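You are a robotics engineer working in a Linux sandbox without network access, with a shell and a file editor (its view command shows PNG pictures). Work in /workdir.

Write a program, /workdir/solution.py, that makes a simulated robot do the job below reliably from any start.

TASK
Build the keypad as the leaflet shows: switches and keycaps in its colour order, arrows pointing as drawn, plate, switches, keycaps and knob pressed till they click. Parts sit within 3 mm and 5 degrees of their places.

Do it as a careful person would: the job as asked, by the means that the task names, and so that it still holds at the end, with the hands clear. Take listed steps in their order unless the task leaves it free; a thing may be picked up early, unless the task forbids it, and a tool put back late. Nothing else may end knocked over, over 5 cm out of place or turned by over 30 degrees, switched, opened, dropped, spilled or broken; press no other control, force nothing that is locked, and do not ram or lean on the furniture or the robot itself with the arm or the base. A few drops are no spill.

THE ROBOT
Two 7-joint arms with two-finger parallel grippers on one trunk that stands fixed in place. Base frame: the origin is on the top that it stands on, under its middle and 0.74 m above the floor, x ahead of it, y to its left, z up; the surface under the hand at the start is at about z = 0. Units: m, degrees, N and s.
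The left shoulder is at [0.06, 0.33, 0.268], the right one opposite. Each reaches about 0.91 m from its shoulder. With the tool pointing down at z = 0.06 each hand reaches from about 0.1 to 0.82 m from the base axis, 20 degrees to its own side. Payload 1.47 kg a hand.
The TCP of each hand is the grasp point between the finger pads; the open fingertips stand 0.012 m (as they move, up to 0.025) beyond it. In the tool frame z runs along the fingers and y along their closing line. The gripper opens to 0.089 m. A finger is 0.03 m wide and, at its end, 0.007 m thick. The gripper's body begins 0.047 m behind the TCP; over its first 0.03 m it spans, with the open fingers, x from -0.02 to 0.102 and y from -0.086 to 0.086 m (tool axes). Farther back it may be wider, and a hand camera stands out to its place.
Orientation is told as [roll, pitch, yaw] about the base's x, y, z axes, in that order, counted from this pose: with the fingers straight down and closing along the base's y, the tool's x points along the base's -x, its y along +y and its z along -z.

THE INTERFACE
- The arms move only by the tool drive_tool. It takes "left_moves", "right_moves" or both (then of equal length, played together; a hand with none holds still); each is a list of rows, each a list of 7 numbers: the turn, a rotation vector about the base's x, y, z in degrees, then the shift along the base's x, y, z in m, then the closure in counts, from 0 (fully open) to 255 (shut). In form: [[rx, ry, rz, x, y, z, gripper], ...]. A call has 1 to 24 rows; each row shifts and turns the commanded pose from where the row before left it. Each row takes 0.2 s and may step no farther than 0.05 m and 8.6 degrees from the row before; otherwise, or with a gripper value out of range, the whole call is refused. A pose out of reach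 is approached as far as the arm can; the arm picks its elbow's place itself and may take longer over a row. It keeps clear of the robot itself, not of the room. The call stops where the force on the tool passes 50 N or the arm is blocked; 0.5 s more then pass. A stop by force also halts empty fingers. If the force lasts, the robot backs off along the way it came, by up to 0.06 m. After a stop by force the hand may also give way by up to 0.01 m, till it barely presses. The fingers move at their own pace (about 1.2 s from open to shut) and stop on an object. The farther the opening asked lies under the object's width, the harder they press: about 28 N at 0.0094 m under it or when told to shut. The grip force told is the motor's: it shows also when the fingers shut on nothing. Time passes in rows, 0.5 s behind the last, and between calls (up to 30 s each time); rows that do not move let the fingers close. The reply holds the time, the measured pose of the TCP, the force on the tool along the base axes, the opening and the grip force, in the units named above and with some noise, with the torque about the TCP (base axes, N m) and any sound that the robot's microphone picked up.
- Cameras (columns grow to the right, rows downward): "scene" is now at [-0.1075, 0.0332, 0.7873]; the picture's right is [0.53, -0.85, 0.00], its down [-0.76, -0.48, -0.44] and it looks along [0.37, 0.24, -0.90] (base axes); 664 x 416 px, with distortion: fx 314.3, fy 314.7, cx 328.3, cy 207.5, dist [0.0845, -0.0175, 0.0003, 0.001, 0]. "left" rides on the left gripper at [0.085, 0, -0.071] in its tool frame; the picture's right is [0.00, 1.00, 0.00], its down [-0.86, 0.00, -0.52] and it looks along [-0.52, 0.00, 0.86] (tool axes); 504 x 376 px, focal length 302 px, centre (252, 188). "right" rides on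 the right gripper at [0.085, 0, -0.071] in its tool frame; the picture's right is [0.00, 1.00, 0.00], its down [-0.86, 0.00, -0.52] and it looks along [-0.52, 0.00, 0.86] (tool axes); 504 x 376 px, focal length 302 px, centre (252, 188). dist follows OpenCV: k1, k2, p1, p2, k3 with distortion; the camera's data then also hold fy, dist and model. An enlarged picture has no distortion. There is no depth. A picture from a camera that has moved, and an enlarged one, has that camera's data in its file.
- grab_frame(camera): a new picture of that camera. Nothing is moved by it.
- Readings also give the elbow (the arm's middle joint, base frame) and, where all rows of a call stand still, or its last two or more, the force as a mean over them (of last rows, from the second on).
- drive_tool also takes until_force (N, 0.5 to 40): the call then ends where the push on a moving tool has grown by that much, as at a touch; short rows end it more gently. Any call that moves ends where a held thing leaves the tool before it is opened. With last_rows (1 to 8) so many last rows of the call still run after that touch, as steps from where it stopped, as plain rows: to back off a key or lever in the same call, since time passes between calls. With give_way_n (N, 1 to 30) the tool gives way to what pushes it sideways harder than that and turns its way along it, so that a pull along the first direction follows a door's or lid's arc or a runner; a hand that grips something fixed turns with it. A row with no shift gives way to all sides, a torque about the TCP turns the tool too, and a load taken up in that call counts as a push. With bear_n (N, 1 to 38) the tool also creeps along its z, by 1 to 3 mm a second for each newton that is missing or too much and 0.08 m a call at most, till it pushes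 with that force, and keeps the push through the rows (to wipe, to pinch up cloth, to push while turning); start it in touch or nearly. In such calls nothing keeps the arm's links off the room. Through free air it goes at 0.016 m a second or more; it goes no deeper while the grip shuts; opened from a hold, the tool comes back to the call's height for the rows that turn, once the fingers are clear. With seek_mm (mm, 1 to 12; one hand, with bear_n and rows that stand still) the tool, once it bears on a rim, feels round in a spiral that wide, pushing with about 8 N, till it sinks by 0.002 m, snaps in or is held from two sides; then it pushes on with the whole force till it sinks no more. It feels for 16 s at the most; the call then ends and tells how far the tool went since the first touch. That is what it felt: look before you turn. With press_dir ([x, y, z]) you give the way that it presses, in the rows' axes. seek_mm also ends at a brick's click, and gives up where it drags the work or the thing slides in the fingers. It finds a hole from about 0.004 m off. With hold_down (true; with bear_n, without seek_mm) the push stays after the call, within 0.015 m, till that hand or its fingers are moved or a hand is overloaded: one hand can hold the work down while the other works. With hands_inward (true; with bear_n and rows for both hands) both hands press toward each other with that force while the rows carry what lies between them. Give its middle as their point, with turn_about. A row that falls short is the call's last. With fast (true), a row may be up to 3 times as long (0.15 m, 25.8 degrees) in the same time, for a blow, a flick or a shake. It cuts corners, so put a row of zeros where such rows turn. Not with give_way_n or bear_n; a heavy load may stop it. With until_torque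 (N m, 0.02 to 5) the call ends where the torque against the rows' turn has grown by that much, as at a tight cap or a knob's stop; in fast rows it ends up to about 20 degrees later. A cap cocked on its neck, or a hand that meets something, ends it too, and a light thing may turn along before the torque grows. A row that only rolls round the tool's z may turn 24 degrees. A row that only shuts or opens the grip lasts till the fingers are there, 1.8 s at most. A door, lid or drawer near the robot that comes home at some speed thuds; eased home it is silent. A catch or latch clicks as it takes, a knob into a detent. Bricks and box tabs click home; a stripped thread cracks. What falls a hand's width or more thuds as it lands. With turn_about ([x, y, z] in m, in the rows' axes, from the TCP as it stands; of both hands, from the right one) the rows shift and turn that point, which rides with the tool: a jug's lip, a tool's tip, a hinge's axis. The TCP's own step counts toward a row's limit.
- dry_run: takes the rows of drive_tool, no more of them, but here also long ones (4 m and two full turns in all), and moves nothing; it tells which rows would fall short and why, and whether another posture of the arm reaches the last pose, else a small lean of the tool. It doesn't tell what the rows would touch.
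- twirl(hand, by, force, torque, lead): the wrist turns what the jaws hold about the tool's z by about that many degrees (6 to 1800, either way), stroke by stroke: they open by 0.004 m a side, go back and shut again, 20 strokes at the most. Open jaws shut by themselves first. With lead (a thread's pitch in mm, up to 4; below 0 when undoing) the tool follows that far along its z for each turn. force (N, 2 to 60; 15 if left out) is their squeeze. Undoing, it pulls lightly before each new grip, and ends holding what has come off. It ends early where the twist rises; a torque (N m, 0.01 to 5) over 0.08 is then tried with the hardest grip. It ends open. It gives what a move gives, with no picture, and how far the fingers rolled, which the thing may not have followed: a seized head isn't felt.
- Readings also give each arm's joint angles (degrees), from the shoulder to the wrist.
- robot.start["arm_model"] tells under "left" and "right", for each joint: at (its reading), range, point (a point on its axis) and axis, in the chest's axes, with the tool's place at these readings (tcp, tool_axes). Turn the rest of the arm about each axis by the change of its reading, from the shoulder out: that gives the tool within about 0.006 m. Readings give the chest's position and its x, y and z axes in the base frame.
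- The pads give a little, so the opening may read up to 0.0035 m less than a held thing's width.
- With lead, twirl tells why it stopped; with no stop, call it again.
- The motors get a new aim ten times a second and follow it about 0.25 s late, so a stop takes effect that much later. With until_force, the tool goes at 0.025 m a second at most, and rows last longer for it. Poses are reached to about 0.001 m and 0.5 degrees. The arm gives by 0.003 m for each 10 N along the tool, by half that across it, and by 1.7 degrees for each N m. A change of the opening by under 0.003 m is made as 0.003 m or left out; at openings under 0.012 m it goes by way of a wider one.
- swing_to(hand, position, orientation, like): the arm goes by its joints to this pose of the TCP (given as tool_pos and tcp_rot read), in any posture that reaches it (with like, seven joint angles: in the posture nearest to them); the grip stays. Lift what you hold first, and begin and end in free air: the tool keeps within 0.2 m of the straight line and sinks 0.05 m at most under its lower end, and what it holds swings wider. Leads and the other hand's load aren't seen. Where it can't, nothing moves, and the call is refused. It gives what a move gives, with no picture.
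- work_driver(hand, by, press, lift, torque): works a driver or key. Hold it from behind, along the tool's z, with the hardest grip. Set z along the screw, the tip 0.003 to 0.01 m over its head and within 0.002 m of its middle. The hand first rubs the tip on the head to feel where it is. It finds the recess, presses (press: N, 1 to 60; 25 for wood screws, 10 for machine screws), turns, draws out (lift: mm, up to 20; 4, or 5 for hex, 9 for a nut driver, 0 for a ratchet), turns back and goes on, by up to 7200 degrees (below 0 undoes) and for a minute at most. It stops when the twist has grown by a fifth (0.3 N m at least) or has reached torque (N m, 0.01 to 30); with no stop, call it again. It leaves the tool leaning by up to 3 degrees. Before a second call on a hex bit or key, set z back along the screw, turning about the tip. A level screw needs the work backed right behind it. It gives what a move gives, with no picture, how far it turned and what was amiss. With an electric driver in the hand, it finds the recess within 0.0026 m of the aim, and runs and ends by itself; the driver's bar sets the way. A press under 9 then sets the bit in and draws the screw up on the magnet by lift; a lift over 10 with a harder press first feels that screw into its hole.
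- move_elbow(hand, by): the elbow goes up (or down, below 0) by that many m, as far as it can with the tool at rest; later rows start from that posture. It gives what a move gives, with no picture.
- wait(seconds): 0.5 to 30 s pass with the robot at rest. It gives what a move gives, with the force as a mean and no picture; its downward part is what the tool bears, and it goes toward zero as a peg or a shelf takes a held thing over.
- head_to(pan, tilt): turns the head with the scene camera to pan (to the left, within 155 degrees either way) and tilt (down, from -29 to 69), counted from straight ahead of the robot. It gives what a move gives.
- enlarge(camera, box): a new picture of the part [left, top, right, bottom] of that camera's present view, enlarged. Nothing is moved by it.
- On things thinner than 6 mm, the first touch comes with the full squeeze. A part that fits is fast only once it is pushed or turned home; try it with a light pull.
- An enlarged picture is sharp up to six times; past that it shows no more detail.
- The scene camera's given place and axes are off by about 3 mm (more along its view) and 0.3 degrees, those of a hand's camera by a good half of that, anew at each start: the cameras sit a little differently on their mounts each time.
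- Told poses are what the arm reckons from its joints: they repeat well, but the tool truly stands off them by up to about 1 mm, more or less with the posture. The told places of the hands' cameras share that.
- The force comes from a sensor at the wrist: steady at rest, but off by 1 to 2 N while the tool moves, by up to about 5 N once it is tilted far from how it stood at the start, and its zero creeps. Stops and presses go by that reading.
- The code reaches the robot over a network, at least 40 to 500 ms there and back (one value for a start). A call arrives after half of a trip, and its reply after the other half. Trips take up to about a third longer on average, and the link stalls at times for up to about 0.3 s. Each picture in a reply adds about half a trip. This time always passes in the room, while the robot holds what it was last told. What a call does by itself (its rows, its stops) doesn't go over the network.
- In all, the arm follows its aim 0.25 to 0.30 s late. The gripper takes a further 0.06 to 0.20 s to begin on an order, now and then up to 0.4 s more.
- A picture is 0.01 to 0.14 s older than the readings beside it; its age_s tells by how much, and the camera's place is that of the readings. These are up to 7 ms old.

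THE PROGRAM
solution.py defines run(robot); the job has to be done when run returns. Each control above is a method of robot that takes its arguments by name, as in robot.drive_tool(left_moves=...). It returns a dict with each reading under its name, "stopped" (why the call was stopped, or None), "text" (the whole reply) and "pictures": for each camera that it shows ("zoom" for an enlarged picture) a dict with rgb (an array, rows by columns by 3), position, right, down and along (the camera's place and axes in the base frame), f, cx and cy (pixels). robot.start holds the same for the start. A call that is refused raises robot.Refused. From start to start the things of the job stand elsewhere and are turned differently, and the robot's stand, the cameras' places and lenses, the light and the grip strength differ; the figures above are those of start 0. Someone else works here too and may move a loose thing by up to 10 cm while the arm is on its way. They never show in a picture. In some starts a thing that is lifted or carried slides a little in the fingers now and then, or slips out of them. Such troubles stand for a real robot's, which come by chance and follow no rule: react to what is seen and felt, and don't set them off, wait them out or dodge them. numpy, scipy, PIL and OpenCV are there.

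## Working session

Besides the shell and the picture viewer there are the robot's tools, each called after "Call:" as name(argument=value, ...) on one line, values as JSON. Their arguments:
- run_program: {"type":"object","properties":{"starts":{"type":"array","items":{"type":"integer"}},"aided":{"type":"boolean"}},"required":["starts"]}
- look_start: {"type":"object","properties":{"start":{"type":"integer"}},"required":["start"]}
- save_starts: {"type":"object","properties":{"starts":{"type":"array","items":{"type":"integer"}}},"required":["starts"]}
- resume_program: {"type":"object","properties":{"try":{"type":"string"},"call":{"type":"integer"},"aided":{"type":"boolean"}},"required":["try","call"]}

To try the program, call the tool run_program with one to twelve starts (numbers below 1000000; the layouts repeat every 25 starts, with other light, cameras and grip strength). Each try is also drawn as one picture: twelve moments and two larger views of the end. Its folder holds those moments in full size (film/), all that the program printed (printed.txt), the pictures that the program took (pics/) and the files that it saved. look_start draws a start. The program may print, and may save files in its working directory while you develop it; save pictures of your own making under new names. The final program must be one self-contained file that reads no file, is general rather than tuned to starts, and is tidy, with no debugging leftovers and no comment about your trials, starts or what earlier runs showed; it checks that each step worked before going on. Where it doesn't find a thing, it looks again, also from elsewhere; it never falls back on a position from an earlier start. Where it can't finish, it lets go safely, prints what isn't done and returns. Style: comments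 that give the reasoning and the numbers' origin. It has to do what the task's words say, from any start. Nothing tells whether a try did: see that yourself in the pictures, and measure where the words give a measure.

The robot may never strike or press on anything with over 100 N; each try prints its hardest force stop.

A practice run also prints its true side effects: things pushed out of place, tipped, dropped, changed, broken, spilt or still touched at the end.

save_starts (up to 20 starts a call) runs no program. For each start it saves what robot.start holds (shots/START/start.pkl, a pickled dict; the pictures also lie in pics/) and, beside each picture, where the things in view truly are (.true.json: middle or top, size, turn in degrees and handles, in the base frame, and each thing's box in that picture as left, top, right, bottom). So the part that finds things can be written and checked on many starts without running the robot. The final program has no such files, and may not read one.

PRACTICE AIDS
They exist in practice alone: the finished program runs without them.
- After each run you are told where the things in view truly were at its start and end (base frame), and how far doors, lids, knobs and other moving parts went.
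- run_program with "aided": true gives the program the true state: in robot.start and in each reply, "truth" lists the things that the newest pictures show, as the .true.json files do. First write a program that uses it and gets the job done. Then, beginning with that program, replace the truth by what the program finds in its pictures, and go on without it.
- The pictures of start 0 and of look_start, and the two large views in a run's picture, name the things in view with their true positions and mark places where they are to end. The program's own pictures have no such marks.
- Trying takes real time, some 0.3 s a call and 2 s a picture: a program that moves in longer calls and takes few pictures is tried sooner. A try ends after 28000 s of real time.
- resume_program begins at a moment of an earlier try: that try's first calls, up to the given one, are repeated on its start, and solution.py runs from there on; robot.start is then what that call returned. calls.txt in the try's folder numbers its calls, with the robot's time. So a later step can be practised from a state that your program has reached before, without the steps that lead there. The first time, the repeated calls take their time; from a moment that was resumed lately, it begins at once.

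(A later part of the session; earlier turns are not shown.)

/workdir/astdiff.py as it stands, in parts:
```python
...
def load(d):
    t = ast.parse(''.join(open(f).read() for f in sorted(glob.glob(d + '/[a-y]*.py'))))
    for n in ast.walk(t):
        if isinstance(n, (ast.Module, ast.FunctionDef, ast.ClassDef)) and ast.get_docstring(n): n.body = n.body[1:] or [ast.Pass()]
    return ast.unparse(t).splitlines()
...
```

```bash
cd /workdir && cat src/c_parts.py && cat ex/harness.py && cat ex/chaos.py && cat ed.py && cat rs.py off.py
```

```text
# ---------------------------------------------------------------------------
# The parts of the kit. Sizes are in mm as measured in close views; each part's
# origin is the middle of its underside, and x runs along the row to the knob.
# ---------------------------------------------------------------------------

KEY_X = (-45.0, -26.0, -7.0, 12.0)
KNOB_X = 40.0
PIN_X = 60.5
CASE_TOP = 15.0


def case_shape():
    shape = Shape().body(rect(132.2, 50, 1.2), rect(132.2, 50, 10.4), foot=0.5, top=0.3, upright=0.3)
    shape.body(rect(129.6, 49.7, 10.4), rect(129.6, 49.7, CASE_TOP), foot=0, upright=0.3)
    shape.loop(rect(113.4, 33.5, CASE_TOP), 1, -1)
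    for x in (-PIN_X, PIN_X):
        shape.body(ring(3.9, CASE_TOP, x), ring(3.9, 18.6, x), top=0)
        shape.body(ring(3.9, 18.6, x), ring(1.9, 20.3, x), foot=0)
    return shape


def board_shape():
    shape = Shape().body(rect(110, 30, 0), rect(110, 30, 1.6), foot=0.5, upright=0)
    for x in KEY_X:
        shape.body(rect(10.8, 5.7, 1.6, x), rect(10.8, 5.7, 3.5, x), upright=0)
    shape.body(rect(12, 12, 1.6, KNOB_X), rect(12, 12, 3.5, KNOB_X), foot=0, upright=0)
    shape.body(ring(9, 3.5, KNOB_X), ring(9, 10, KNOB_X))
    shape.body(ring(6, 10, KNOB_X), ring(6, 19, KNOB_X))
    return shape.body(ring(6, 19, KNOB_X), ring(2.7, 20.5, KNOB_X), foot=0)


def plate_shape():
    shape = Shape().body(rect(130, 50.1, 0), rect(130, 50.1, 5), foot=0.5)
    for x in KEY_X:
        shape.loop(rect(14.07, 14.07, 5, x), 1, -1)
    for x, diameter in ((KNOB_X, 10.2), (-PIN_X, 4.3), (PIN_X, 4.3)):
        shape.loop(ring(diameter, 5, x), 1, -1)
    return shape


def switch_shape():
    shape = Shape().body(rect(12.2, 12.2, 0), rect(13.8, 13.8, 1.2), foot=0.5, top=0, upright=0)
    shape.body(rect(13.8, 13.8, 1.2), rect(13.8, 13.8, 5), top=0)
    shape.body(rect(15.5, 15.5, 5), rect(15.5, 15.5, 6), top=0)
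    shape.body(rect(14.5, 14.5, 6), rect(13.8, 13.8, 11.55), foot=0)
    shape.body(rect(4.04, 4.04, 11.55), rect(4.04, 4.04, 14.1), top=0.3)
    return shape.body(rect(4.04, 4.04, 14.1), rect(2.65, 2.65, 15.1), foot=0)


def cap_shape(arrow):
    """A keycap with a white arrow at that angle from its x axis, or with a white square if arrow is None."""
    shape = Shape().body(rect(17.95, 17.95, 0), rect(18.15, 18.15, 3.4), top=0.5)
    shape.body(rect(18.15, 18.15, 3.4), rect(14.8, 14.8, 11), foot=0)
    shape.loop(rect(6.4, 6.4, 0), 1, 1)  # the socket, seen from below
    if arrow is None:
        return shape.loop(rect(6.4, 6.4, 11.25), 1.5, 1)
    triangle = np.array([[3.74, 0, 11.25], [-3.68, 4.32, 11.25], [-3.68, -4.32, 11.25]]) * MM
    return shape.loop(triangle @ turn((0, 0, arrow)).T, 1.5, 1)


def knob_shape():
    """A twelve-sided skirt, with flats across x and y, under a round top."""
    shape = Shape().body(*(ring(20, z, sides=12) @ turn((0, 0, 15)).T for z in (0, 10)), top=0)
    shape.loop(ring(7, 0), 2)  # the bore, seen from below
    shape.body(ring(19.3, 10), ring(19.3, 14.7), foot=0, top=0)
    return shape.body(ring(19.3, 14.7), ring(18.8, 15.1), foot=0.3, upright=0)


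class Part:
    """A piece of the kit. It looks the same after a turn by symmetry degrees; T is its pose once it has been seen."""

    def __init__(self, name, kind, colour, shape, symmetry, x=0.0):
        self.name, self.kind, self.colour, self.shape, self.symmetry, self.x = name, kind, colour, shape, symmetry, x
        self.size = np.ptp(shape.corners(), axis=0)
        self.middle = np.array([0, 0, self.size[2] / 2])
        self.small = self.size[0] < 0.03
        self.T = None
        self.lost = None  # where it was when it was last missed
        self.hemmed_in = False  # the fingers have found no room at it

    def place(self, T=None):
        """The level pose of its middle when it lies at T, or as it was last seen."""
        T = self.T if T is None else T
        return flat(*apply(T, self.middle), yaw_of(T))

    def lies_at(self, place, distance):
        return np.linalg.norm((self.place() - place)[:2, 3]) < distance

    def lose(self, T=None):
        self.T, self.lost = None, (self.T if T is None else T)[:2, 3]


def kit():
    """The parts in the order of the leaflet's steps, with its colours and arrows from the label's end to the knob's."""
    parts = [Part("case", "case", None, case_shape(), 180), Part("board", "board", None, board_shape(), 360),
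             Part("plate", "plate", None, plate_shape(), 360)]
    for x, colour in zip(KEY_X, ("red", "blue", "brown", "yellow")):
        parts.append(Part(colour + " switch", "switch", colour, switch_shape(), 90, x))
    for x, colour, arrow in zip(KEY_X, ("green", "orange", "purple", "teal"), (0, None, -90, 90)):
        parts.append(Part(colour + " keycap", "cap", colour, cap_shape(arrow), 90 if arrow is None else 360, x))
    return parts + [Part("knob", "knob", "gold", knob_shape(), 30, KNOB_X)]


# ===== development harness =====
import pickle, time, traceback
_LOG = open('log.txt', 'w'); _KEEP = []; _S = dict(depth=0, n=0, truth={}, t=0, pics=0)
def P(*a): print(f"[{_S['n']:4d} {_S['t']:6.0f}]" + '  ' * _S['depth'], *a, file=_LOG, flush=True)
def desc(T): return 'None' if T is None else f"({T[0,3]/MM:.1f},{T[1,3]/MM:.1f},{T[2,3]/MM:.1f} y{yaw_of(T):.1f} t{math.degrees(math.acos(np.clip(T[2,2],-1,1))):.1f})"
def _d(x):
    if isinstance(x, Part): return x.name
    if isinstance(x, Grasp): return f"G(fine={x.fine} askew={x.askew} c={x.cost:.1f} {desc(x.tool)})"
    if isinstance(x, np.ndarray) and x.shape == (4, 4): return desc(x)
    if isinstance(x, (list, tuple)): return f'[{len(x)}]'
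    if isinstance(x, (View, Overview)) or callable(x): return ''
    if isinstance(x, float): return f'{x:.3f}'
    return str(x)[:40]
class _Robot:
    def __init__(s, r): s._r = r; s.start = r.start; s.Refused = r.Refused
    def __getattr__(s, name):
        def call(**k):
            try: r = getattr(s._r, name)(**k)
            except s._r.Refused as e: P('REFUSED', name, str(e)[:150]); raise
            _S['n'] += 1; _S['t'] = r.get('t', _S['t']); _S['pics'] += len(r.get('pictures') or {})
            for t in r.get('truth', []): _S['truth'][t['name']] = t
            if r.get('heard'): P('HEARD', r['heard'], r.get('left_wrist_force'))
            if r.get('stopped'): P('stopped:', r['stopped'][:70], r.get('left_tool_pos'), r.get('left_wrist_force'))
            for key in r:
                if 'out of reach' in key: P(name, key[:40], str(r[key])[:110])
                if 'would fall short' in key: P('DRY', len(k.get('left_moves', [])), key[:60], str(r[key])[:200])
            if name == 'move_elbow': P('elbow', r['left_joint angles'], r['left_tool_pos'])
            return r
        return call
def _wrap(cls, name, post=None):
    f = getattr(cls, name)
    def g(self, *a, **k):
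        P(name, *map(_d, a)); _S['depth'] += 1
        try:
            r = f(self, *a, **k)
            if post or r is not None: P('->', _d(r), post(self, *a) if post else '')
            return r
        except Setback as e:
            if not getattr(e, 'told', 0): P('SETBACK', e); e.told = 1
            raise
        except ValueError as e:
            if not getattr(e, 'told', 0): P(traceback.format_exc()); e.told = 1
            raise
        finally: _S['depth'] -= 1
    setattr(cls, name, g)
for _n in 'survey take put_aside shift nudge check_board insert press attempt sidestep'.split(): _wrap(Builder, _n)
_wrap(Hand, 'upright_elbow', lambda s: s.joints)
_wrap(Builder, 'straighten_arm', lambda s: s.hand.joints)
_wrap(Builder, 'orient', lambda s: desc(s.keypad.T))
_accept = Builder.accept
def _acc(self, part, view, T, q, doubt):
    r = _accept(self, part, view, T, q, doubt)
    P('see', part.name, desc(T), f'q={q:.2f}', 'OK' if r else 'NO', desc(part.T) if r else '')
    _KEEP.append(dict(tag='see', name=part.name, view=_v(view), T=T, q=q, ok=r, n=_S['n'], built=len(self.built))); return r
Builder.accept = _acc
def _v(view): return dict(rgb=view.rgb, f=view.f, cx=view.centre[0] + .5, cy=view.centre[1] + .5, T=view.T, blockers=[(s.low, s.high, m) for s, m in view.blockers])
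_search = search
def search(view, *a):
    r = _search(view, *a); _S['last'] = (view, *r); return r
_lih = Builder.look_in_hand
def _lh(self):
    r = _lih(self); view = _S['last'][0]; part, grasp, inside = self.held; e = row_between(np.eye(4), grasp.tool @ inside); free = grasp.tool @ inverse(self.hand.T) @ _S['last'][1]
    P('in hand', part.name, f"q={_S['last'][2]:.2f}", 'tool-nominal deg', np.round(e[:3], 1), 'mm', np.round(e[3:] / MM, 2), f'freez={free[2,3]/MM:.2f} op={self.hand.opening/MM:.1f}')
    _KEEP.append(dict(tag='held', name=part.name, view=_v(view), T=_S['last'][1], q=_S['last'][2], n=_S['n'], tool=self.hand.T, built=len(self.built), keypad=self.keypad.T)); return r
Builder.look_in_hand = _lh
_lu = Builder.line_up
def _lu2(self):
    a = self.keypad.T; _lu(self); e = row_between(np.eye(4), inverse(a) @ self.keypad.T); P('keypad moved', np.round(e[3:5] / MM, 2), round(e[2], 2))
Builder.line_up = _lu2
_ch = Builder.check_hold
def _ch2(self):
    part, g, inside = self.held
    if self.keypad.T is not None and part is not self.keypad:
        e = inverse(self.seat(part)) @ self.hand.T @ inside
        if np.linalg.norm(e[:3, 3]) < .03: P('part in seat frame', desc(e), np.round(self.hand.force, 1))
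    _ch(self)
Builder.check_hold = _ch2
_is = Builder.inspect
def _is2(self, part):
    r = _is(self, part); v, T, q = _S['last']; P('seated', r, part.name, desc(inverse(self.seat(part)) @ T), f'q={q:.2f}')
    _KEEP.append(dict(tag='seated', name=part.name, view=_v(v), T=T, q=q, n=_S['n'], keypad=self.keypad.T, built=len(self.built))); return r
Builder.inspect = _is2
_rf = Builder.reach_for
def _rf2(self, part, fine):
    g, T = _rf(self, part, fine); P('grasp', _d(g), 'world', desc(T @ g.tool) if g else '', 'j', self.hand.joints); return g, T
Builder.reach_for = _rf2
_gr = Hand.grip
def _gr2(self, o):
    _gr(self, o)
    if o == 0 and self.opening > .001: P(f'gripped {self.opening/MM:.1f}')
Hand.grip = _gr2
_ex = Builder.examine
def _ex2(self, part, view, place, last):
    T, q = _ex(self, part, view, place, last); _S['ex'] = (place, last)
    if q < .6: P('exam', part.name, 'at', desc(place), '->', desc(T), f'q={q:.2f}'); _KEEP.append(dict(tag='exam', name=part.name, view=_v(view), T=T, q=q, n=_S['n'], built=len(self.built), place=place, last=last))
    return T, q
Builder.examine = _ex2
_wrap(Hand, 'seek'); _wrap(Hand, 'wiggle')
import zlib, base64
_STATES = {}
def _snap(b):
    h = b.hand; idx = b.parts.index
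    return zlib.compress(pickle.dumps(dict(T=[p.T for p in b.parts], lost=[p.lost for p in b.parts], built=[idx(p) for p in b.built], oriented=b.oriented, shaken=b.shaken, hold=b.hold,
        held=b.held and (idx(b.held[0]), tuple(b.held[1]), b.held[2]), holders=b.holders, fixed=b.fixed, gains=b.gains,
        hand={k: v for k, v in h.__dict__.items() if k != 'robot'})))
def _restore(robot, blob):
    d = pickle.loads(zlib.decompress(blob)); init = Hand.__init__
    def fake(s, r, name): s.__dict__.update(d['hand']); s.robot = r
    Hand.__init__ = fake; b = Builder(robot); Hand.__init__ = init
    for p, T in zip(b.parts, d['T']): p.T = T
    for p, T in zip(b.parts, d.get('lost', [])): p.lost = T
    for i in d['built']: b.add(b.parts[i])
    for k in 'oriented hold holders fixed gains'.split(): setattr(b, k, d[k])
    b.shaken = d.get('shaken', len(b.built) == 1)
    if d['held']: b.held = (b.parts[d['held'][0]], Grasp(*d['held'][1]), d['held'][2])
    return b
_at = Builder.attempt
def _at2(self, part):
    _STATES[_S['n']] = _snap(self); return _at(self, part)
Builder.attempt = _at2
_run = run
def run(robot):
    t0 = time.time()
    try: _run(_Robot(robot))
    except Exception: P(traceback.format_exc()); raise
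    finally:
        P('END real', round(time.time() - t0), 'pics', _S['pics']); pickle.dump(_KEEP, open('keep.pkl', 'wb')); pickle.dump(_STATES, open('states.pkl', 'wb'))


# ===== practice only: drops of my own, to exercise the recovery =====
import random
_C = dict(rng=None, done=set(), dragged=0)
_P_DROP = 0.75
_follow = Builder.follow
def _cf(self, poses, **o):
    hand = self.hand
    if _C['rng'] is None: _C['rng'] = random.Random(int(hand.robot.start['left_tool_pos'][0] * 1e5) + 1)
    rng = _C['rng']
    if self.held and self.held[1].fine and self.held[0].name not in _C['done'] and len(poses) > 2:
        _C['done'].add(self.held[0].name)
        if rng.random() < _P_DROP:
            rows = []
            for A, B in zip((hand.aim, *poses), poses):
                row = row_between(A, B); c = max(1, math.ceil(np.linalg.norm(row[:3]) / 8), math.ceil(np.linalg.norm(row[3:]) / o.get('step', .012)))
                rows += [row / c] * c
            k = min(len(rows) - 1, rng.randint(len(rows) // 4, len(rows) + 2))
            if k > 18: hand.drive(rows[:k - 18]); rows = rows[k - 18:]; k = 18
            opened = max(0, round(255 * (1 - (hand.opening + 0.008) / FULL_OPENING)))
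            moves = [[*map(float, r), 255 if i < k - 1 else opened] for i, r in enumerate(rows[:k + 3])]
            hand.read(hand.robot.drive_tool(left_moves=moves)); hand.aim = hand.T
            P('CHAOS dropped', self.held[0].name, desc(hand.T))
            raise Setback('the chaos')
    _follow(self, poses, **o)
Builder.follow = _cf
def sub(f, old, new):
    p = '/workdir/' + (f if '/' in f else 'src/' + f); s = open(p).read()
    assert s.count(old) == 1, (f, s.count(old), old)
    open(p, 'w').write(s.replace(old, new))
H = 'h_job.py'
"""rs.py RUN CALL [nparts] [extra.py]: solution.py that resumes from the attempt that began after that call"""
import sys,pickle,glob,base64,os
d=glob.glob(f'runs/{sys.argv[1]}*')[0]; S=pickle.load(open(d+'/states.pkl','rb'))
if len(sys.argv)<3: print(sorted(S)); sys.exit()
n=int(sys.argv[2]); k=int(sys.argv[3]) if len(sys.argv)>3 else 99
open('ex/resume.py','w').write(f'''
def _run(robot):
    _S['n'] = {n}
    b = _restore(robot, base64.b64decode({base64.b64encode(S[n])!r}))
    todo = b.remaining()[:{k}]; rem = b.remaining; first = [1]
    b.remaining = lambda: (todo if first and first.pop() else rem())
    print(b.build()); b.empty_hand(); b.hand.move(b.hand.aim @ pose((0, 0, -0.08)))
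''' + (open(sys.argv[4]).read() if len(sys.argv)>4 else ''))
os.system('./mk.sh ex/resume.py'); print(os.path.basename(d), n)
"""offline Builder from a kept state"""
import pickle,zlib
from dev import *
def restore(run,n):
    S=pickle.load(open(f'/workdir/runs/{run}/states.pkl','rb'))
    if n not in S: print(sorted(S))
    d=pickle.loads(zlib.decompress(S[n])); init=Hand.__init__
    def fake(s,r,name): s.__dict__.update(d['hand']); s.robot=r
    Hand.__init__=fake; b=Builder(None); Hand.__init__=init
    for p,T in zip(b.parts,d['T']): p.T=T
    for i in d['built']: b.add(b.parts[i])
    for k in 'oriented hold holders fixed gains'.split(): setattr(b,k,d[k])
    b.hand.can_follow=lambda poses: True
    return b
```

```bash
cd /workdir && cat j4.py dev.py; python3 -c "
import pickle
L=pickle.load(open('layouts.pkl','rb')); print(type(L), len(L)); k=list(L)[0] if isinstance(L,dict) else 0; print(k, type(L[k]), (list(L[k].keys()) if isinstance(L[k],dict) else str(L[k])[:200]))
P=pickle.load(open('layout_poses.pkl','rb')); print(type(P), len(P)); k=list(P)[0] if isinstance(P,dict) else 0; print(k, str(P[k])[:400])
"; cat lg.sh sb.sh mp.py rx.py; ls runs | tail -8; ls ex
```

```text
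import glob,re
import numpy as np
rows=[]
for f in sorted(glob.glob('runs/0[5-7]*_start*/log.txt')):
    L=open(f,errors='ignore').read().split('\n')
    for i,l in enumerate(L):
        m=re.search(r'grasp G\(fine=(\w+).*world \(([-\d.]+),([-\d.]+),([-\d.]+) y([-\d.]+) t([-\d.]+)\) j \[(.*)\]',l)
        if not m: continue
        j=eval('['+m[7]+']'); r=np.hypot(float(m[2])-60,float(m[3])-330)
        nxt=' '.join(L[i+1:i+3]); res='met' if 'met something' in nxt else 'ok'
        if res=='met': res+='(force)' if 'stopped:' in nxt else '(silent)'
        rows.append((j[3],r,180-float(m[6]),j[2],res,f[5:17],m[1]))
print(len(rows))
for x in sorted(rows):
    if x[0]>178.6 or x[4]!='ok': print('j4 %.1f r %.0f tilt %.0f j3 %.0f %s %s %s'%x)
import glob,pickle,json
import numpy as np
exec(''.join(open(f).read() for f in sorted(glob.glob('/workdir/src/[a-y]*.py'))),globals())
from sheet import sheet
def overlay(view,shape,T,up=1,col=(255,0,0),im=None):
    if im is None: im=cv2.resize(view.rgb,None,fx=up,fy=up,interpolation=cv2.INTER_CUBIC)
    p,_,w,_=shape.samples(apply(inverse(T),view.eye),4/view.scale(T[:3,3])/up)
    p=apply(T,p); k=np.ones(len(p),bool)
    for s,m in view.blockers: k&=~s.hides(view.eye,p,m)
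    for u,v in (view.project(p[k])+.5)*up-.5:
        if 0<=u<im.shape[1]-1 and 0<=v<im.shape[0]-1: im[int(round(v)),int(round(u))]=col
    return im
def gam(im,g=0.6): return (255*(im/255.)**g).astype(np.uint8)
def desc(T): return f"p={np.round(T[:3,3]*1000,2)} yaw={yaw_of(T):.2f} tilt={tilt_of(T):.2f}"
def loadpic(path):
    from PIL import Image
    p=json.load(open(path.replace('.png','.json'))); p['rgb']=np.array(Image.open(path).convert('RGB')); return p
<class 'dict'> 25
4 <class 'tuple'> (12, 'runs/056_start104/states.pkl', 86, [array([[ 0.62126208, -0.78360285,  0.        ,  0.31197319],
       [ 0.78360285,  0.62126208,  0.        ,  0.21235602],
       [ 0.        ,  0.        ,  1
<class 'dict'> 25
4 [array([[ 6.20487564e-01, -7.84212585e-01, -2.40940330e-03,
         3.10578353e-01],
       [ 7.84202588e-01,  6.20491956e-01, -4.00420748e-03,
         2.12708898e-01],
       [ 4.63516526e-03,  5.95100647e-04,  9.99989080e-01,
         3.07216178e-04],
       [ 0.00000000e+00,  0.00000000e+00,  0.00000000e+00,
         1.00000000e+00]]), array([[-0.94810103,  0.30671756, -0.08383777,  0.1518135
#!/bin/bash
# compact view of a run's log: lg.sh folder [from call] [to call]
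awk -v f=${2:-0} -v t=${3:-99999} '{n=substr($0,2,4)+0; if (n>=f && n<=t) print}' runs/$1*/log.txt | grep -v -e straighten -e "None \[" -e "by as muc" -e "-> True" -e "dry_run" -e "attempt" -e upright_elbow -e "see case.*q=0.9.*OK" | sed -e 's/  */ /g' -e 's/tool-nominal //' -e 's/^\[ *\([0-9]*\) *[0-9]*\]/\1/' -e 's/ OK (.*/ OK/' -e 's/part in seat frame/psf/' -e 's/ j \[.*//' -e 's/stopped: stopped in row [0-9]* (left hand)://' | cut -c1-150
#!/bin/bash
# setbacks and oddities of all starts of a run
for d in runs/$1_start*; do echo "== $d $(tail -1 $d/log.txt | sed 's/  */ /g')"; grep -e SETBACK -e "wiggle" -e "seek$" -e "seek " -e put_aside -e "shift " -e "nudge " -e check_board -e CHAOS -e Traceback -e Error -e "HEARD [^s]" -e "stopped:" -e REFUSED $d/log.txt | grep -v -e "push on" -e "it sank" -e "changed by as" | sed -e 's/  */ /g' -e 's/^\[ *\([0-9]*\) *[0-9]*\]/\1/' -e 's/stopped: stopped in row [0-9]* (left hand)://' -e 's/SETBACK the/!/' | cut -c1-70 | tr '\n' ';'; echo; done
"""mp.py run call [run call...]: height map of kept states"""
import sys,zlib
from dev import *
import off
ims=[]
for run,n in zip(sys.argv[1::2],sys.argv[2::2]):
    b=off.restore(run,int(n)); d=pickle.loads(zlib.decompress(pickle.load(open(f'runs/{run}/states.pkl','rb'))[int(n)]))
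    if d['held']: b.held=(b.parts[d['held'][0]],Grasp(*d['held'][1]),d['held'][2])
    h=b.obstacles().heights
    im=cv2.applyColorMap(np.uint8(np.clip(np.sqrt(h/0.1),0,1)*255),cv2.COLORMAP_JET)
    for r in (.195,.25): cv2.circle(im,tuple(int(v) for v in cell_of(b.hand.base)[::-1]),int(r/CELL),(255,255,255),1)
    cv2.circle(im,tuple(int(v) for v in cell_of(b.hand.T[:3,3])[::-1]),3,(255,255,255),-1)
    ims.append(im[::-1,::-1])
cv2.imwrite('v.png',np.hstack(ims))
"""rx.py RUN CALL exp.py: experiment with BLOB = state at that call"""
import sys,pickle,base64,os
S=pickle.load(open(f'runs/{sys.argv[1]}/states.pkl','rb'))
open('ex/resume.py','w').write(f'BLOB = base64.b64decode({base64.b64encode(S[int(sys.argv[2])])!r})\n'+open(sys.argv[3]).read())
os.system('./mk.sh ex/resume.py')
071_start133
071_start134
071_start135
071_start136
072_start127
072_start130
073_start130
074_start127
c1.py
chaos.py
e1.py
e2.py
e3.py
e4.py
e5.py
e6.py
foot.py
foot2.py
h1.py
harness.py
lib.py
m1.py
oldstraight.py
p1.py
p2.py
p3.py
p4.py
p5.py
p6.py
p7.py
p8.py
pc.py
resume.py
s1.py
t1.py
t2.py
tow.py
watch.py
x0.py
```

```bash
cd /workdir && ./lg.sh 072_start127 | cut -c1-200 | head -150
```

```text
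4 survey [2]
21 see board (110.5,-49.0,8.2 y-121.1 t7.6) q=0.87 OK
22 see plate (215.8,28.3,15.4 y-96.3 t1.9) q=0.92 OK
23 see purple keycap (304.4,149.6,1.1 y79.2 t0.6) q=0.94 OK
27 see red switch (369.8,223.6,2.2 y62.2 t0.5) q=0.79 OK
28 see blue switch (323.5,254.8,9.7 y115.0 t0.1) q=0.82 OK
29 exam yellow switch at (102.0,204.0,7.5 y0.0 t0.0) -> (101.2,202.7,0.7 y-118.5 t5.6) q=0.23
29 see yellow switch (101.2,202.7,0.7 y-118.5 t5.6) q=0.23 NO 
30 see orange keycap (56.5,131.9,1.3 y-33.3 t0.6) q=0.91 OK
31 see knob (104.9,204.8,1.0 y-63.7 t0.6) q=0.86 OK
35 see brown switch (345.1,420.8,9.7 y8.6 t0.5) q=0.87 OK
36 see green keycap (332.4,330.0,7.0 y115.6 t1.6) q=0.82 OK
37 see teal keycap (277.9,472.6,0.2 y95.1 t0.3) q=0.93 OK
38 see yellow switch (259.9,396.6,11.0 y-66.2 t0.4) q=0.87 OK
38 orient
48 see case (203.5,164.5,-0.1 y5.0 t0.1) q=0.86 OK
49 -> None (203.5,164.6,-0.0 y5.0 t0.0)
49 take board [2]
53 see board (112.3,-50.3,6.8 y-121.0 t7.5) q=0.87 OK
57 see board (112.6,-49.8,6.8 y-120.8 t7.5) q=0.88 OK
59 grasp G(fine=True askew=0 c=0.0 (32.0,0.0,29.8 y0.0 t180.0)) world (94.2,-81.0,32.7 y65.1 t172.5)
62 gripped 8.8
63 insert
66 see case (203.0,165.0,-0.2 y5.2 t0.0) q=0.89 OK
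67 in hand board q=0.81 deg [ 0.3 -0. 0.2] mm [-0.26 -0.1 -0.59] freez=-0.97 op=8.8
68 psf (-0.6,-0.0,9.6 y0.0 t0.4) [ 0.1 0.1 -0.2]
69 keypad moved [-0.13 0.04] 0.03
71 psf (0.2,0.0,0.1 y-0.0 t0.2) [0. 0.3 0.7]
71 psf (0.2,0.0,0.1 y-0.0 t0.2) [0. 0.3 0.7]
71 psf (-0.1,0.1,0.1 y-0.0 t0.2) [0. 0.3 0.7]
77 seated True board (0.1,0.3,-0.0 y0.0 t0.0) q=0.85
80 take plate [12]
84 see plate (217.2,27.3,14.3 y-96.1 t0.4) q=0.94 OK
86 grasp G(fine=True askew=0 c=0.0 (0.0,0.0,21.1 y0.0 t180.0)) world (217.3,27.3,35.4 y0.0 t180.0)
88 gripped 50.0
89 insert
91  the held thing left the tool; the comma [0.2067, 0.1543, 0.0812] [-0.1, 0.1, 0.1]
91 SETBACK the arm was stopped on its way
93 survey [1]
109 exam case at (202.6,165.5,9.6 y5.3 t0.0) -> (201.0,165.4,-0.0 y5.0 t0.7) q=0.59
109 see case (201.0,165.4,-0.0 y5.0 t0.7) q=0.59 OK
110 see plate (211.0,148.2,16.8 y-21.8 t0.8) q=0.92 OK
111 exam case at (210.0,147.0,9.6 y-24.0 t0.0) -> (211.2,148.6,8.4 y-21.6 t1.1) q=0.49
115 exam case at (381.0,334.5,9.6 y-92.0 t0.0) -> (386.5,330.6,-22.2 y91.6 t4.6) q=0.29
119 exam case at (201.0,175.5,9.6 y180.0 t0.0) -> (199.2,173.6,3.5 y3.1 t19.2) q=0.37
123 exam case at (169.5,565.5,9.6 y0.0 t0.0) -> (179.6,558.8,30.2 y-1.4 t19.6) q=0.35
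127 exam case at (381.0,301.5,9.6 y-92.0 t0.0) -> (384.1,298.2,-12.2 y90.4 t2.0) q=0.27
127 shift plate
127 take plate
131 see plate (212.6,147.2,16.2 y-21.5 t0.3) q=0.94 OK
132 see purple keycap (305.6,149.2,-0.1 y79.6 t1.3) q=0.98 OK
134 grasp G(fine=False askew=0 c=9.0 (-10.0,0.0,22.7 y0.0 t180.0)) world (203.3,150.8,38.9 y0.0 t180.0)
136 gripped 50.0
137 put_aside
138 in hand plate q=0.93 deg [-0.5 -0.2 -0.2] mm [ 0.2 -0.13 -0.55] freez=-0.43 op=50.0
143 -> False 
146 check_board
150 see case (202.7,164.9,0.1 y5.3 t0.1) q=0.87 OK
151 seated True board (0.3,0.5,-0.0 y0.0 t0.0) q=0.85
151 take plate [12]
155 see plate (236.6,241.2,0.2 y-6.4 t0.5) q=0.94 OK
156 exam blue switch at (323.7,254.6,13.5 y115.0 t0.0) -> (324.8,253.7,0.0 y115.3 t0.4) q=0.00
156 see blue switch (324.8,253.7,0.0 y115.3 t0.4) q=0.00 NO 
157 DRY 3 left hand would fall short row 2 (row 2: the arm would meet the robot's body; short by 0.042 m and 0.0 degrees; another posture of the arm r
158 DRY 11 left hand would fall short row 10 (row 10: the arm would meet the robot's body; short by 0.044 m and 0.0 degrees; another posture of the ar
159 DRY 7 left hand would fall short row 6 (row 6: the arm would meet the robot's body; short by 0.042 m and 0.0 degrees; another posture of the arm r
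160 DRY 3 left hand would fall short row 2 (row 2: the arm would meet the robot's body; short by 0.045 m and 0.0 degrees; another posture of the arm r
161 DRY 11 left hand would fall short row 10 (row 10: the arm would meet the robot's body; short by 0.045 m and 0.0 degrees; another posture of the ar
162 DRY 7 left hand would fall short row 6 (row 6: the arm would meet the robot's body; short by 0.045 m and 0.0 degrees; another posture of the arm r
164 grasp G(fine=False askew=0 c=10.5 (3.9,-0.0,24.7 y180.0 t170.0)) world (240.4,240.8,24.7 y173.6 t170.0)
166 gripped 50.0
167 put_aside
168 in hand plate q=0.95 deg [-0.5 0.2 -0.1] mm [-0.32 -0.09 -0.57] freez=-0.87 op=50.0
173 -> False 
173 take plate [12]
177 see plate (236.2,240.2,0.2 y-6.6 t0.5) q=0.94 OK
178 exam blue switch at (323.7,254.6,13.5 y115.0 t0.0) -> (325.0,253.6,0.1 y25.3 t0.3) q=0.00
178 see blue switch (325.0,253.6,0.1 y25.3 t0.3) q=0.00 NO 
179 DRY 3 left hand would fall short row 2 (row 2: the arm would meet the robot's body; short by 0.041 m and 0.0 degrees; another posture of the arm r
180 DRY 11 left hand would fall short row 10 (row 10: the arm would meet the robot's body; short by 0.042 m and 0.0 degrees; another posture of the ar
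181 DRY 7 left hand would fall short row 6 (row 6: the arm would meet the robot's body; short by 0.042 m and 0.0 degrees; another posture of the arm r
182 DRY 3 left hand would fall short row 1, 2 (row 1: the arm would meet the robot's body; short by 0.004 m and 0.0 degrees; another posture of the ar
183 DRY 11 left hand would fall short row 9, 10 (row 9: the arm would meet the robot's body; short by 0.005 m and 0.0 degrees; another posture of the 
184 DRY 7 left hand would fall short row 5, 6 (row 5: the arm would meet the robot's body; short by 0.005 m and 0.0 degrees; another posture of the ar
185 DRY 24 left hand would fall short row 5, 6, 7, 8, 9, 10, 11, 12, 13, 14, 15, 16, 17, 18, 19, 20, 21, 22, 23, 24 (row 5: the arm would meet the rob
186 DRY 24 left hand would fall short row 23 (row 23: the arm would meet the robot's body; short by 0.028 m and 0.0 degrees; another posture of the ar
187 DRY 24 left hand would fall short row 23 (row 23: the arm would meet the robot's body; short by 0.028 m and 0.0 degrees; another posture of the ar
191 see plate (236.3,240.6,0.1 y-6.6 t0.3) q=0.97 OK
193 grasp G(fine=True askew=0 c=2.1 (0.0,0.0,23.9 y0.0 t180.0)) world (236.2,240.6,23.9 y0.0 t180.0)
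196 SETBACK a finger met something beside the plate
197 check_board
201 see case (202.7,164.7,0.3 y5.3 t0.1) q=0.88 OK
202 seated True board (0.4,0.5,0.0 y0.0 t0.1) q=0.86
202 take plate [4]
206 see plate (236.1,240.3,0.2 y-6.6 t0.2) q=0.97 OK
207 see blue switch (325.1,253.8,-0.1 y25.2 t0.5) q=0.81 OK
209 grasp G(fine=False askew=0 c=8.8 (22.0,0.0,22.7 y0.0 t180.0)) world (257.8,237.8,22.7 y0.0 t180.0)
210 SETBACK a finger met something beside the plate
211 check_board
215 see case (202.6,164.7,0.1 y5.3 t0.1) q=0.88 OK
216 seated True board (0.3,0.5,-0.0 y0.1 t0.0) q=0.86
216 take plate [4]
220 see plate (236.1,240.4,0.0 y-6.6 t0.4) q=0.96 OK
221 see blue switch (325.2,253.9,-0.3 y25.2 t0.4) q=0.87 OK
223 grasp G(fine=False askew=0 c=10.5 (14.0,-0.0,22.7 y0.0 t180.0)) world (250.0,238.8,22.7 y0.0 t180.0)
225 gripped 50.0
226 put_aside
227 in hand plate q=0.96 deg [-0.4 0.1 0.2] mm [ 0.17 -0.11 -0.75] freez=-0.66 op=50.0
227 SETBACK the arm finds no way
229 gripped 50.0
229 put_aside
230 in hand plate q=0.91 deg [-0.4 -0. 0.2] mm [ 0.2 -0.09 -0.69] freez=-0.56 op=50.0
230 SETBACK the arm finds no way
231 gripped 50.0
231 sidestep
233 put_aside
234 in hand plate q=0.96 deg [-0.4 0.1 0.2] mm [ 0.15 -0.1 -0.79] freez=-0.72 op=50.0
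234 SETBACK the arm finds no way
235 gripped 50.0
235 sidestep
237 put_aside
238 in hand plate q=0.95 deg [-0.5 0.1 0.2] mm [ 0.14 -0.09 -0.78] freez=-0.72 op=50.0
238 SETBACK the arm finds no way
239 gripped 50.0
239 sidestep
241 put_aside
242 in hand plate q=0.96 deg [-0.4 0.1 0.2] mm [ 0.14 -0.09 -0.78] freez=-0.73 op=50.0
242 SETBACK the arm finds no way
243 gripped 50.0
243 sidestep
245 put_aside
246 in hand plate q=0.95 deg [-0.6 0.1 0.2] mm [ 0.14 -0.09 -0.78] freez=-0.72 op=50.0
246 SETBACK the arm finds no way
247 gripped 50.0
247 sidestep
249 put_aside
250 in hand plate q=0.95 deg [-0.4 0.1 0.2] mm [ 0.14 -0.09 -0.78] freez=-0.72 op=50.0
250 SETBACK the arm finds no way
251 gripped 50.0
251 sidestep
253 put_aside
254 in hand plate q=0.95 deg [-0.6 0.1 0.2] mm [ 0.14 -0.09 -0.78] freez=-0.72 op=50.0
254 SETBACK the arm finds no way
255 gripped 50.0
255 sidestep
257 put_aside
258 in hand plate q=0.96 deg [-0.4 0.1 0.2] mm [ 0.14 -0.09 -0.78] freez=-0.73 op=50.0
258 SETBACK the arm finds no way
259 gripped 50.0
259 sidestep
```

```bash
cd /workdir && python3 rs.py 072_start127 | cut -c1-300; python3 mp.py 072_start127 93 072_start127 151 072_start127 229 && python3 -c "
from PIL import Image
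im=Image.open('/workdir/v.png'); print(im.size)"; sed -n 1,110p src/f_sight.py; cp final_068.py solution.py
```

```text
[4, 77, 93, 143, 173, 197, 211, 229, 233, 237, 241, 245, 249, 253, 257, 261, 265, 269, 273, 277, 281, 285, 289, 293, 297]
[4, 77, 93, 143, 173, 197, 211, 229, 233, 237, 241, 245, 249, 253, 257, 261, 265, 269, 273, 277, 281, 285, 289, 293, 297]


# ---------------------------------------------------------------------------
# Finding things by colour on a grid over the table, and telling them by shape
# ---------------------------------------------------------------------------

CELL = 1.5 * MM
GRID = np.stack(np.meshgrid(np.arange(-0.06, 0.66, CELL), np.arange(-0.3, 0.64, CELL), indexing="ij"), -1)
WORK_PLACE = np.array([0.27, 0.14])  # the middle of the stretch of table that the left hand reaches well
TABLE = np.array([1.13, 1.0, 0.79])  # the table top's colour when the plate and the holders are neutral grey

# Ranges of hue, chroma and brightness (the table has 1). Glare adds white, which changes neither hue nor chroma.
COLOURS = {
    "table": ((20, 60), (0.13, 0.48), (0.45, 1.7)),
    "grey": (None, (-1, 0.26), (0.6, 9)),  # daylight tints the holders blue, by up to 0.15
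    "black": (None, (-1, 0.08), (-1, 0.55)),
    "red": ((-14, 9), (0.25, 9), (0, 9)),
    "blue": ((-152, -120), (0.23, 9), (0, 9)),
    "brown": ((7, 29), (0.06, 0.42), (0.1, 0.72)),
    "yellow": ((38, 60), (0.45, 9), (0, 9)),
    "green": ((90, 150), (0.09, 9), (0, 9)),
    "orange": ((9, 30), (0.4, 9), (0, 9)),
    "purple": ((-117, -60), (0.08, 9), (0, 9)),
    "teal": ((162, 198), (0.13, 9), (0, 9)),
    "label": ((5, 30), (0.5, 9), (0, 9)),
    "gold": ((32, 60), (0.43, 9), (0, 9)),
}
# Shade takes chroma away. Below this brightness the least chroma asked for falls with it.
SHADE = {"red": 0.35, "blue": 0.6, "yellow": 0.78, "orange": 0.53, "gold": 0.7}


def likeness(rgb, colour):
    """From 0 to 1: how well white-balanced pixels match one of the colours."""
    a, b = rgb[..., 0] - (rgb[..., 1] + rgb[..., 2]) / 2, 0.866 * (rgb[..., 1] - rgb[..., 2])
    hues, chromas, brightnesses = COLOURS[colour]
    brightness = rgb.mean(-1)
    chroma = np.hypot(a, b) * np.maximum(1, SHADE.get(colour, 0) / (brightness + 0.05))
    tests = [(chroma, chromas, 0.06), (brightness, brightnesses, 0.15)]
    if hues:
        tests.append((np.mean(hues) + wrap(np.degrees(np.arctan2(b, a)) - np.mean(hues)), hues, 8))
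    return np.prod([np.clip(np.minimum(v - low, high - v) / soft + 0.5, 0, 1) for v, (low, high), soft in tests], 0)


def cell_of(points):
    index = np.rint((np.asarray(points)[..., :2] - GRID[0, 0]) / CELL).astype(int)
    return tuple(np.moveaxis(np.clip(index, 0, np.array(GRID.shape[:2]) - 1), -1, 0))


def disc(radius):
    return cv2.getStructuringElement(cv2.MORPH_ELLIPSE, (2 * round(radius / CELL) + 1,) * 2)


def patches(mask, width):
    """What is left of a mask where a square of that width fits into it."""
    return ndimage.maximum_filter(ndimage.minimum_filter(mask, round(width / CELL) | 1), round(width / CELL) | 1)


class Overview:
    """Several views from above, white-balanced on the table top and redrawn on the grid."""

    def __init__(self, views):
        self.views, self.balance = views, []
        middle = (np.abs(GRID - (0.26, 0.15)) < (0.14, 0.25)).all(-1)
        for view in views:
            rgb, seen = view.colours(np.dstack([GRID, np.zeros(GRID.shape[:2])]))
            warmth = (rgb[..., 0] - rgb[..., 2]) / (rgb.sum(-1) + 3)
            table = rgb[seen & middle & (warmth > 0.03) & (warmth < 0.2)]
            self.balance.append(np.float32(TABLE / np.median(table if len(table) else rgb[seen], 0)))
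        self.gains = np.median(self.balance, 0)
        self.top = self.layers(np.zeros(GRID.shape[:2]))
        self.seen = np.any([seen for _, seen in self.top], 0)
        self.bare = self.best("table") > 0.5
        self.leaflets = self.find_leaflets()

    def layers(self, heights):
        """For each view: the colours at those heights over the grid, and which cells it shows."""
        drawn = [view.colours(np.dstack([GRID, heights])) for view in self.views]
        return [(rgb * gains, seen) for (rgb, seen), gains in zip(drawn, self.balance)]

    def best(self, colour):
        """A cell has a colour if any view shows it so: in the others something may stand in the way."""
        return np.max([likeness(rgb, colour) * seen for rgb, seen in self.top], 0)

    def find_leaflets(self):
        """Heights of the leaflets, which stand at the back and lean away by 30 degrees from a long straight foot."""
        foot = np.zeros(GRID.shape[:2], bool)
        for rgb, seen in self.top:
            # Paper has half as much blue again as the table top, in any light.
            blue = np.where(seen, ndimage.uniform_filter(rgb[..., 2], 3), np.nan)
            foot |= (np.roll(blue, -4, 0) > np.maximum(0.7, 1.25 * np.roll(blue, 4, 0))) & np.roll(self.bare, 4, 0)
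        foot &= np.abs(GRID[..., 0] - 0.47) < 0.11  # behind the work place and before the shelves
        heights = np.zeros(GRID.shape[:2], np.float32)
        for _ in range(2):
            row = ndimage.uniform_filter1d(foot.sum(1).astype(float), 7).argmax()
            along = ndimage.maximum_filter1d(patches(foot[row - 3:row + 4].any(0), 0.012), 15)
            along = patches(along, 0.05)
            edge = GRID[foot & along & (np.abs(GRID[..., 0] - GRID[row, 0, 0]) < 0.018)]
            if len(edge) < 100:
                break
            near = np.ones(len(edge), bool)
            for width in (0.012, 0.008, 0.007):
                line = np.polyfit(edge[near, 1], edge[near, 0], 1)
                near = np.abs(edge[:, 0] - np.polyval(line, edge[:, 1])) < width
            # The lower edge stands a little off the table, so the paper seems to begin up to 4 mm too far back.
            behind = GRID[..., 0] - np.polyval(line, GRID[..., 1]) + 4 * MM
            heights = np.maximum(heights, np.clip(behind * math.tan(math.radians(60)), 0, 0.27) * along)
            # The next job's leaflet stands to the right of this one.
            foot[:, max(0, along.argmax() - 20):] = False
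        return heights
Traceback (most recent call last):
  File "/workdir/mp.py", line 7, in <module>
    b=off.restore(run,int(n)); d=pickle.loads(zlib.decompress(pickle.load(open(f'runs/{run}/states.pkl','rb'))[int(n)]))
  File "/workdir/off.py", line 7, in restore
    d=pickle.loads(zlib.decompress(S[n])); init=Hand.__init__
                                   ~^^^
KeyError: 151
```

View /workdir/v.png

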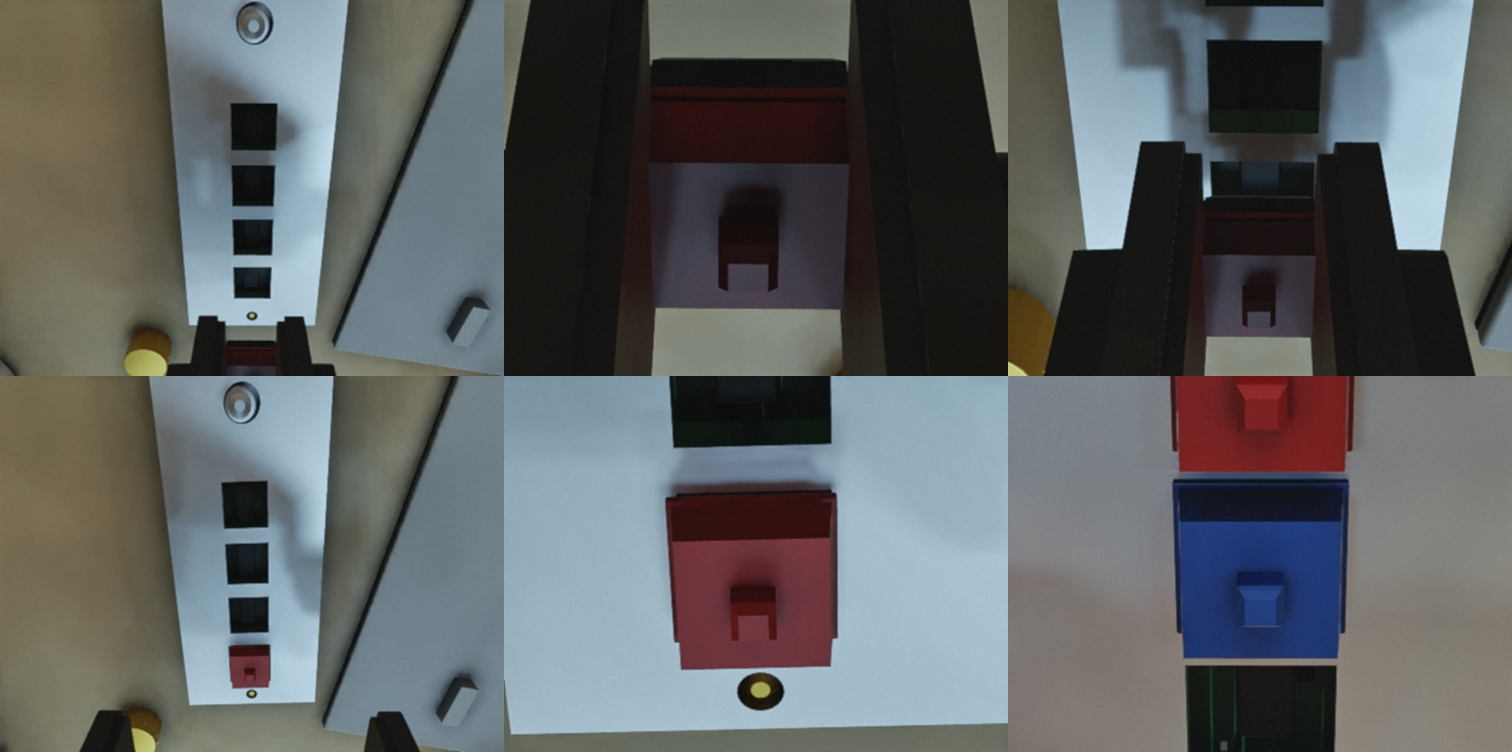

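```bash
cd /workdir && python3 mp.py 072_start127 77 072_start127 229 && python3 -c "
from PIL import Image
im=Image.open('/workdir/v.png'); print(im.size)"; ls runs/072_start127 | head; ls runs/072_start127/pics | head -12
```

```text
(1254, 480)
calls.txt
film
film.png
keep.pkl
log.txt
pics
printed.txt
solution.py
states.pkl
000_left.json
000_left.png
000_right.json
000_right.png
000_scene.json
000_scene.png
010_zoom.json
010_zoom.png
011_left.json
011_left.png
017_zoom.json
017_zoom.png
```

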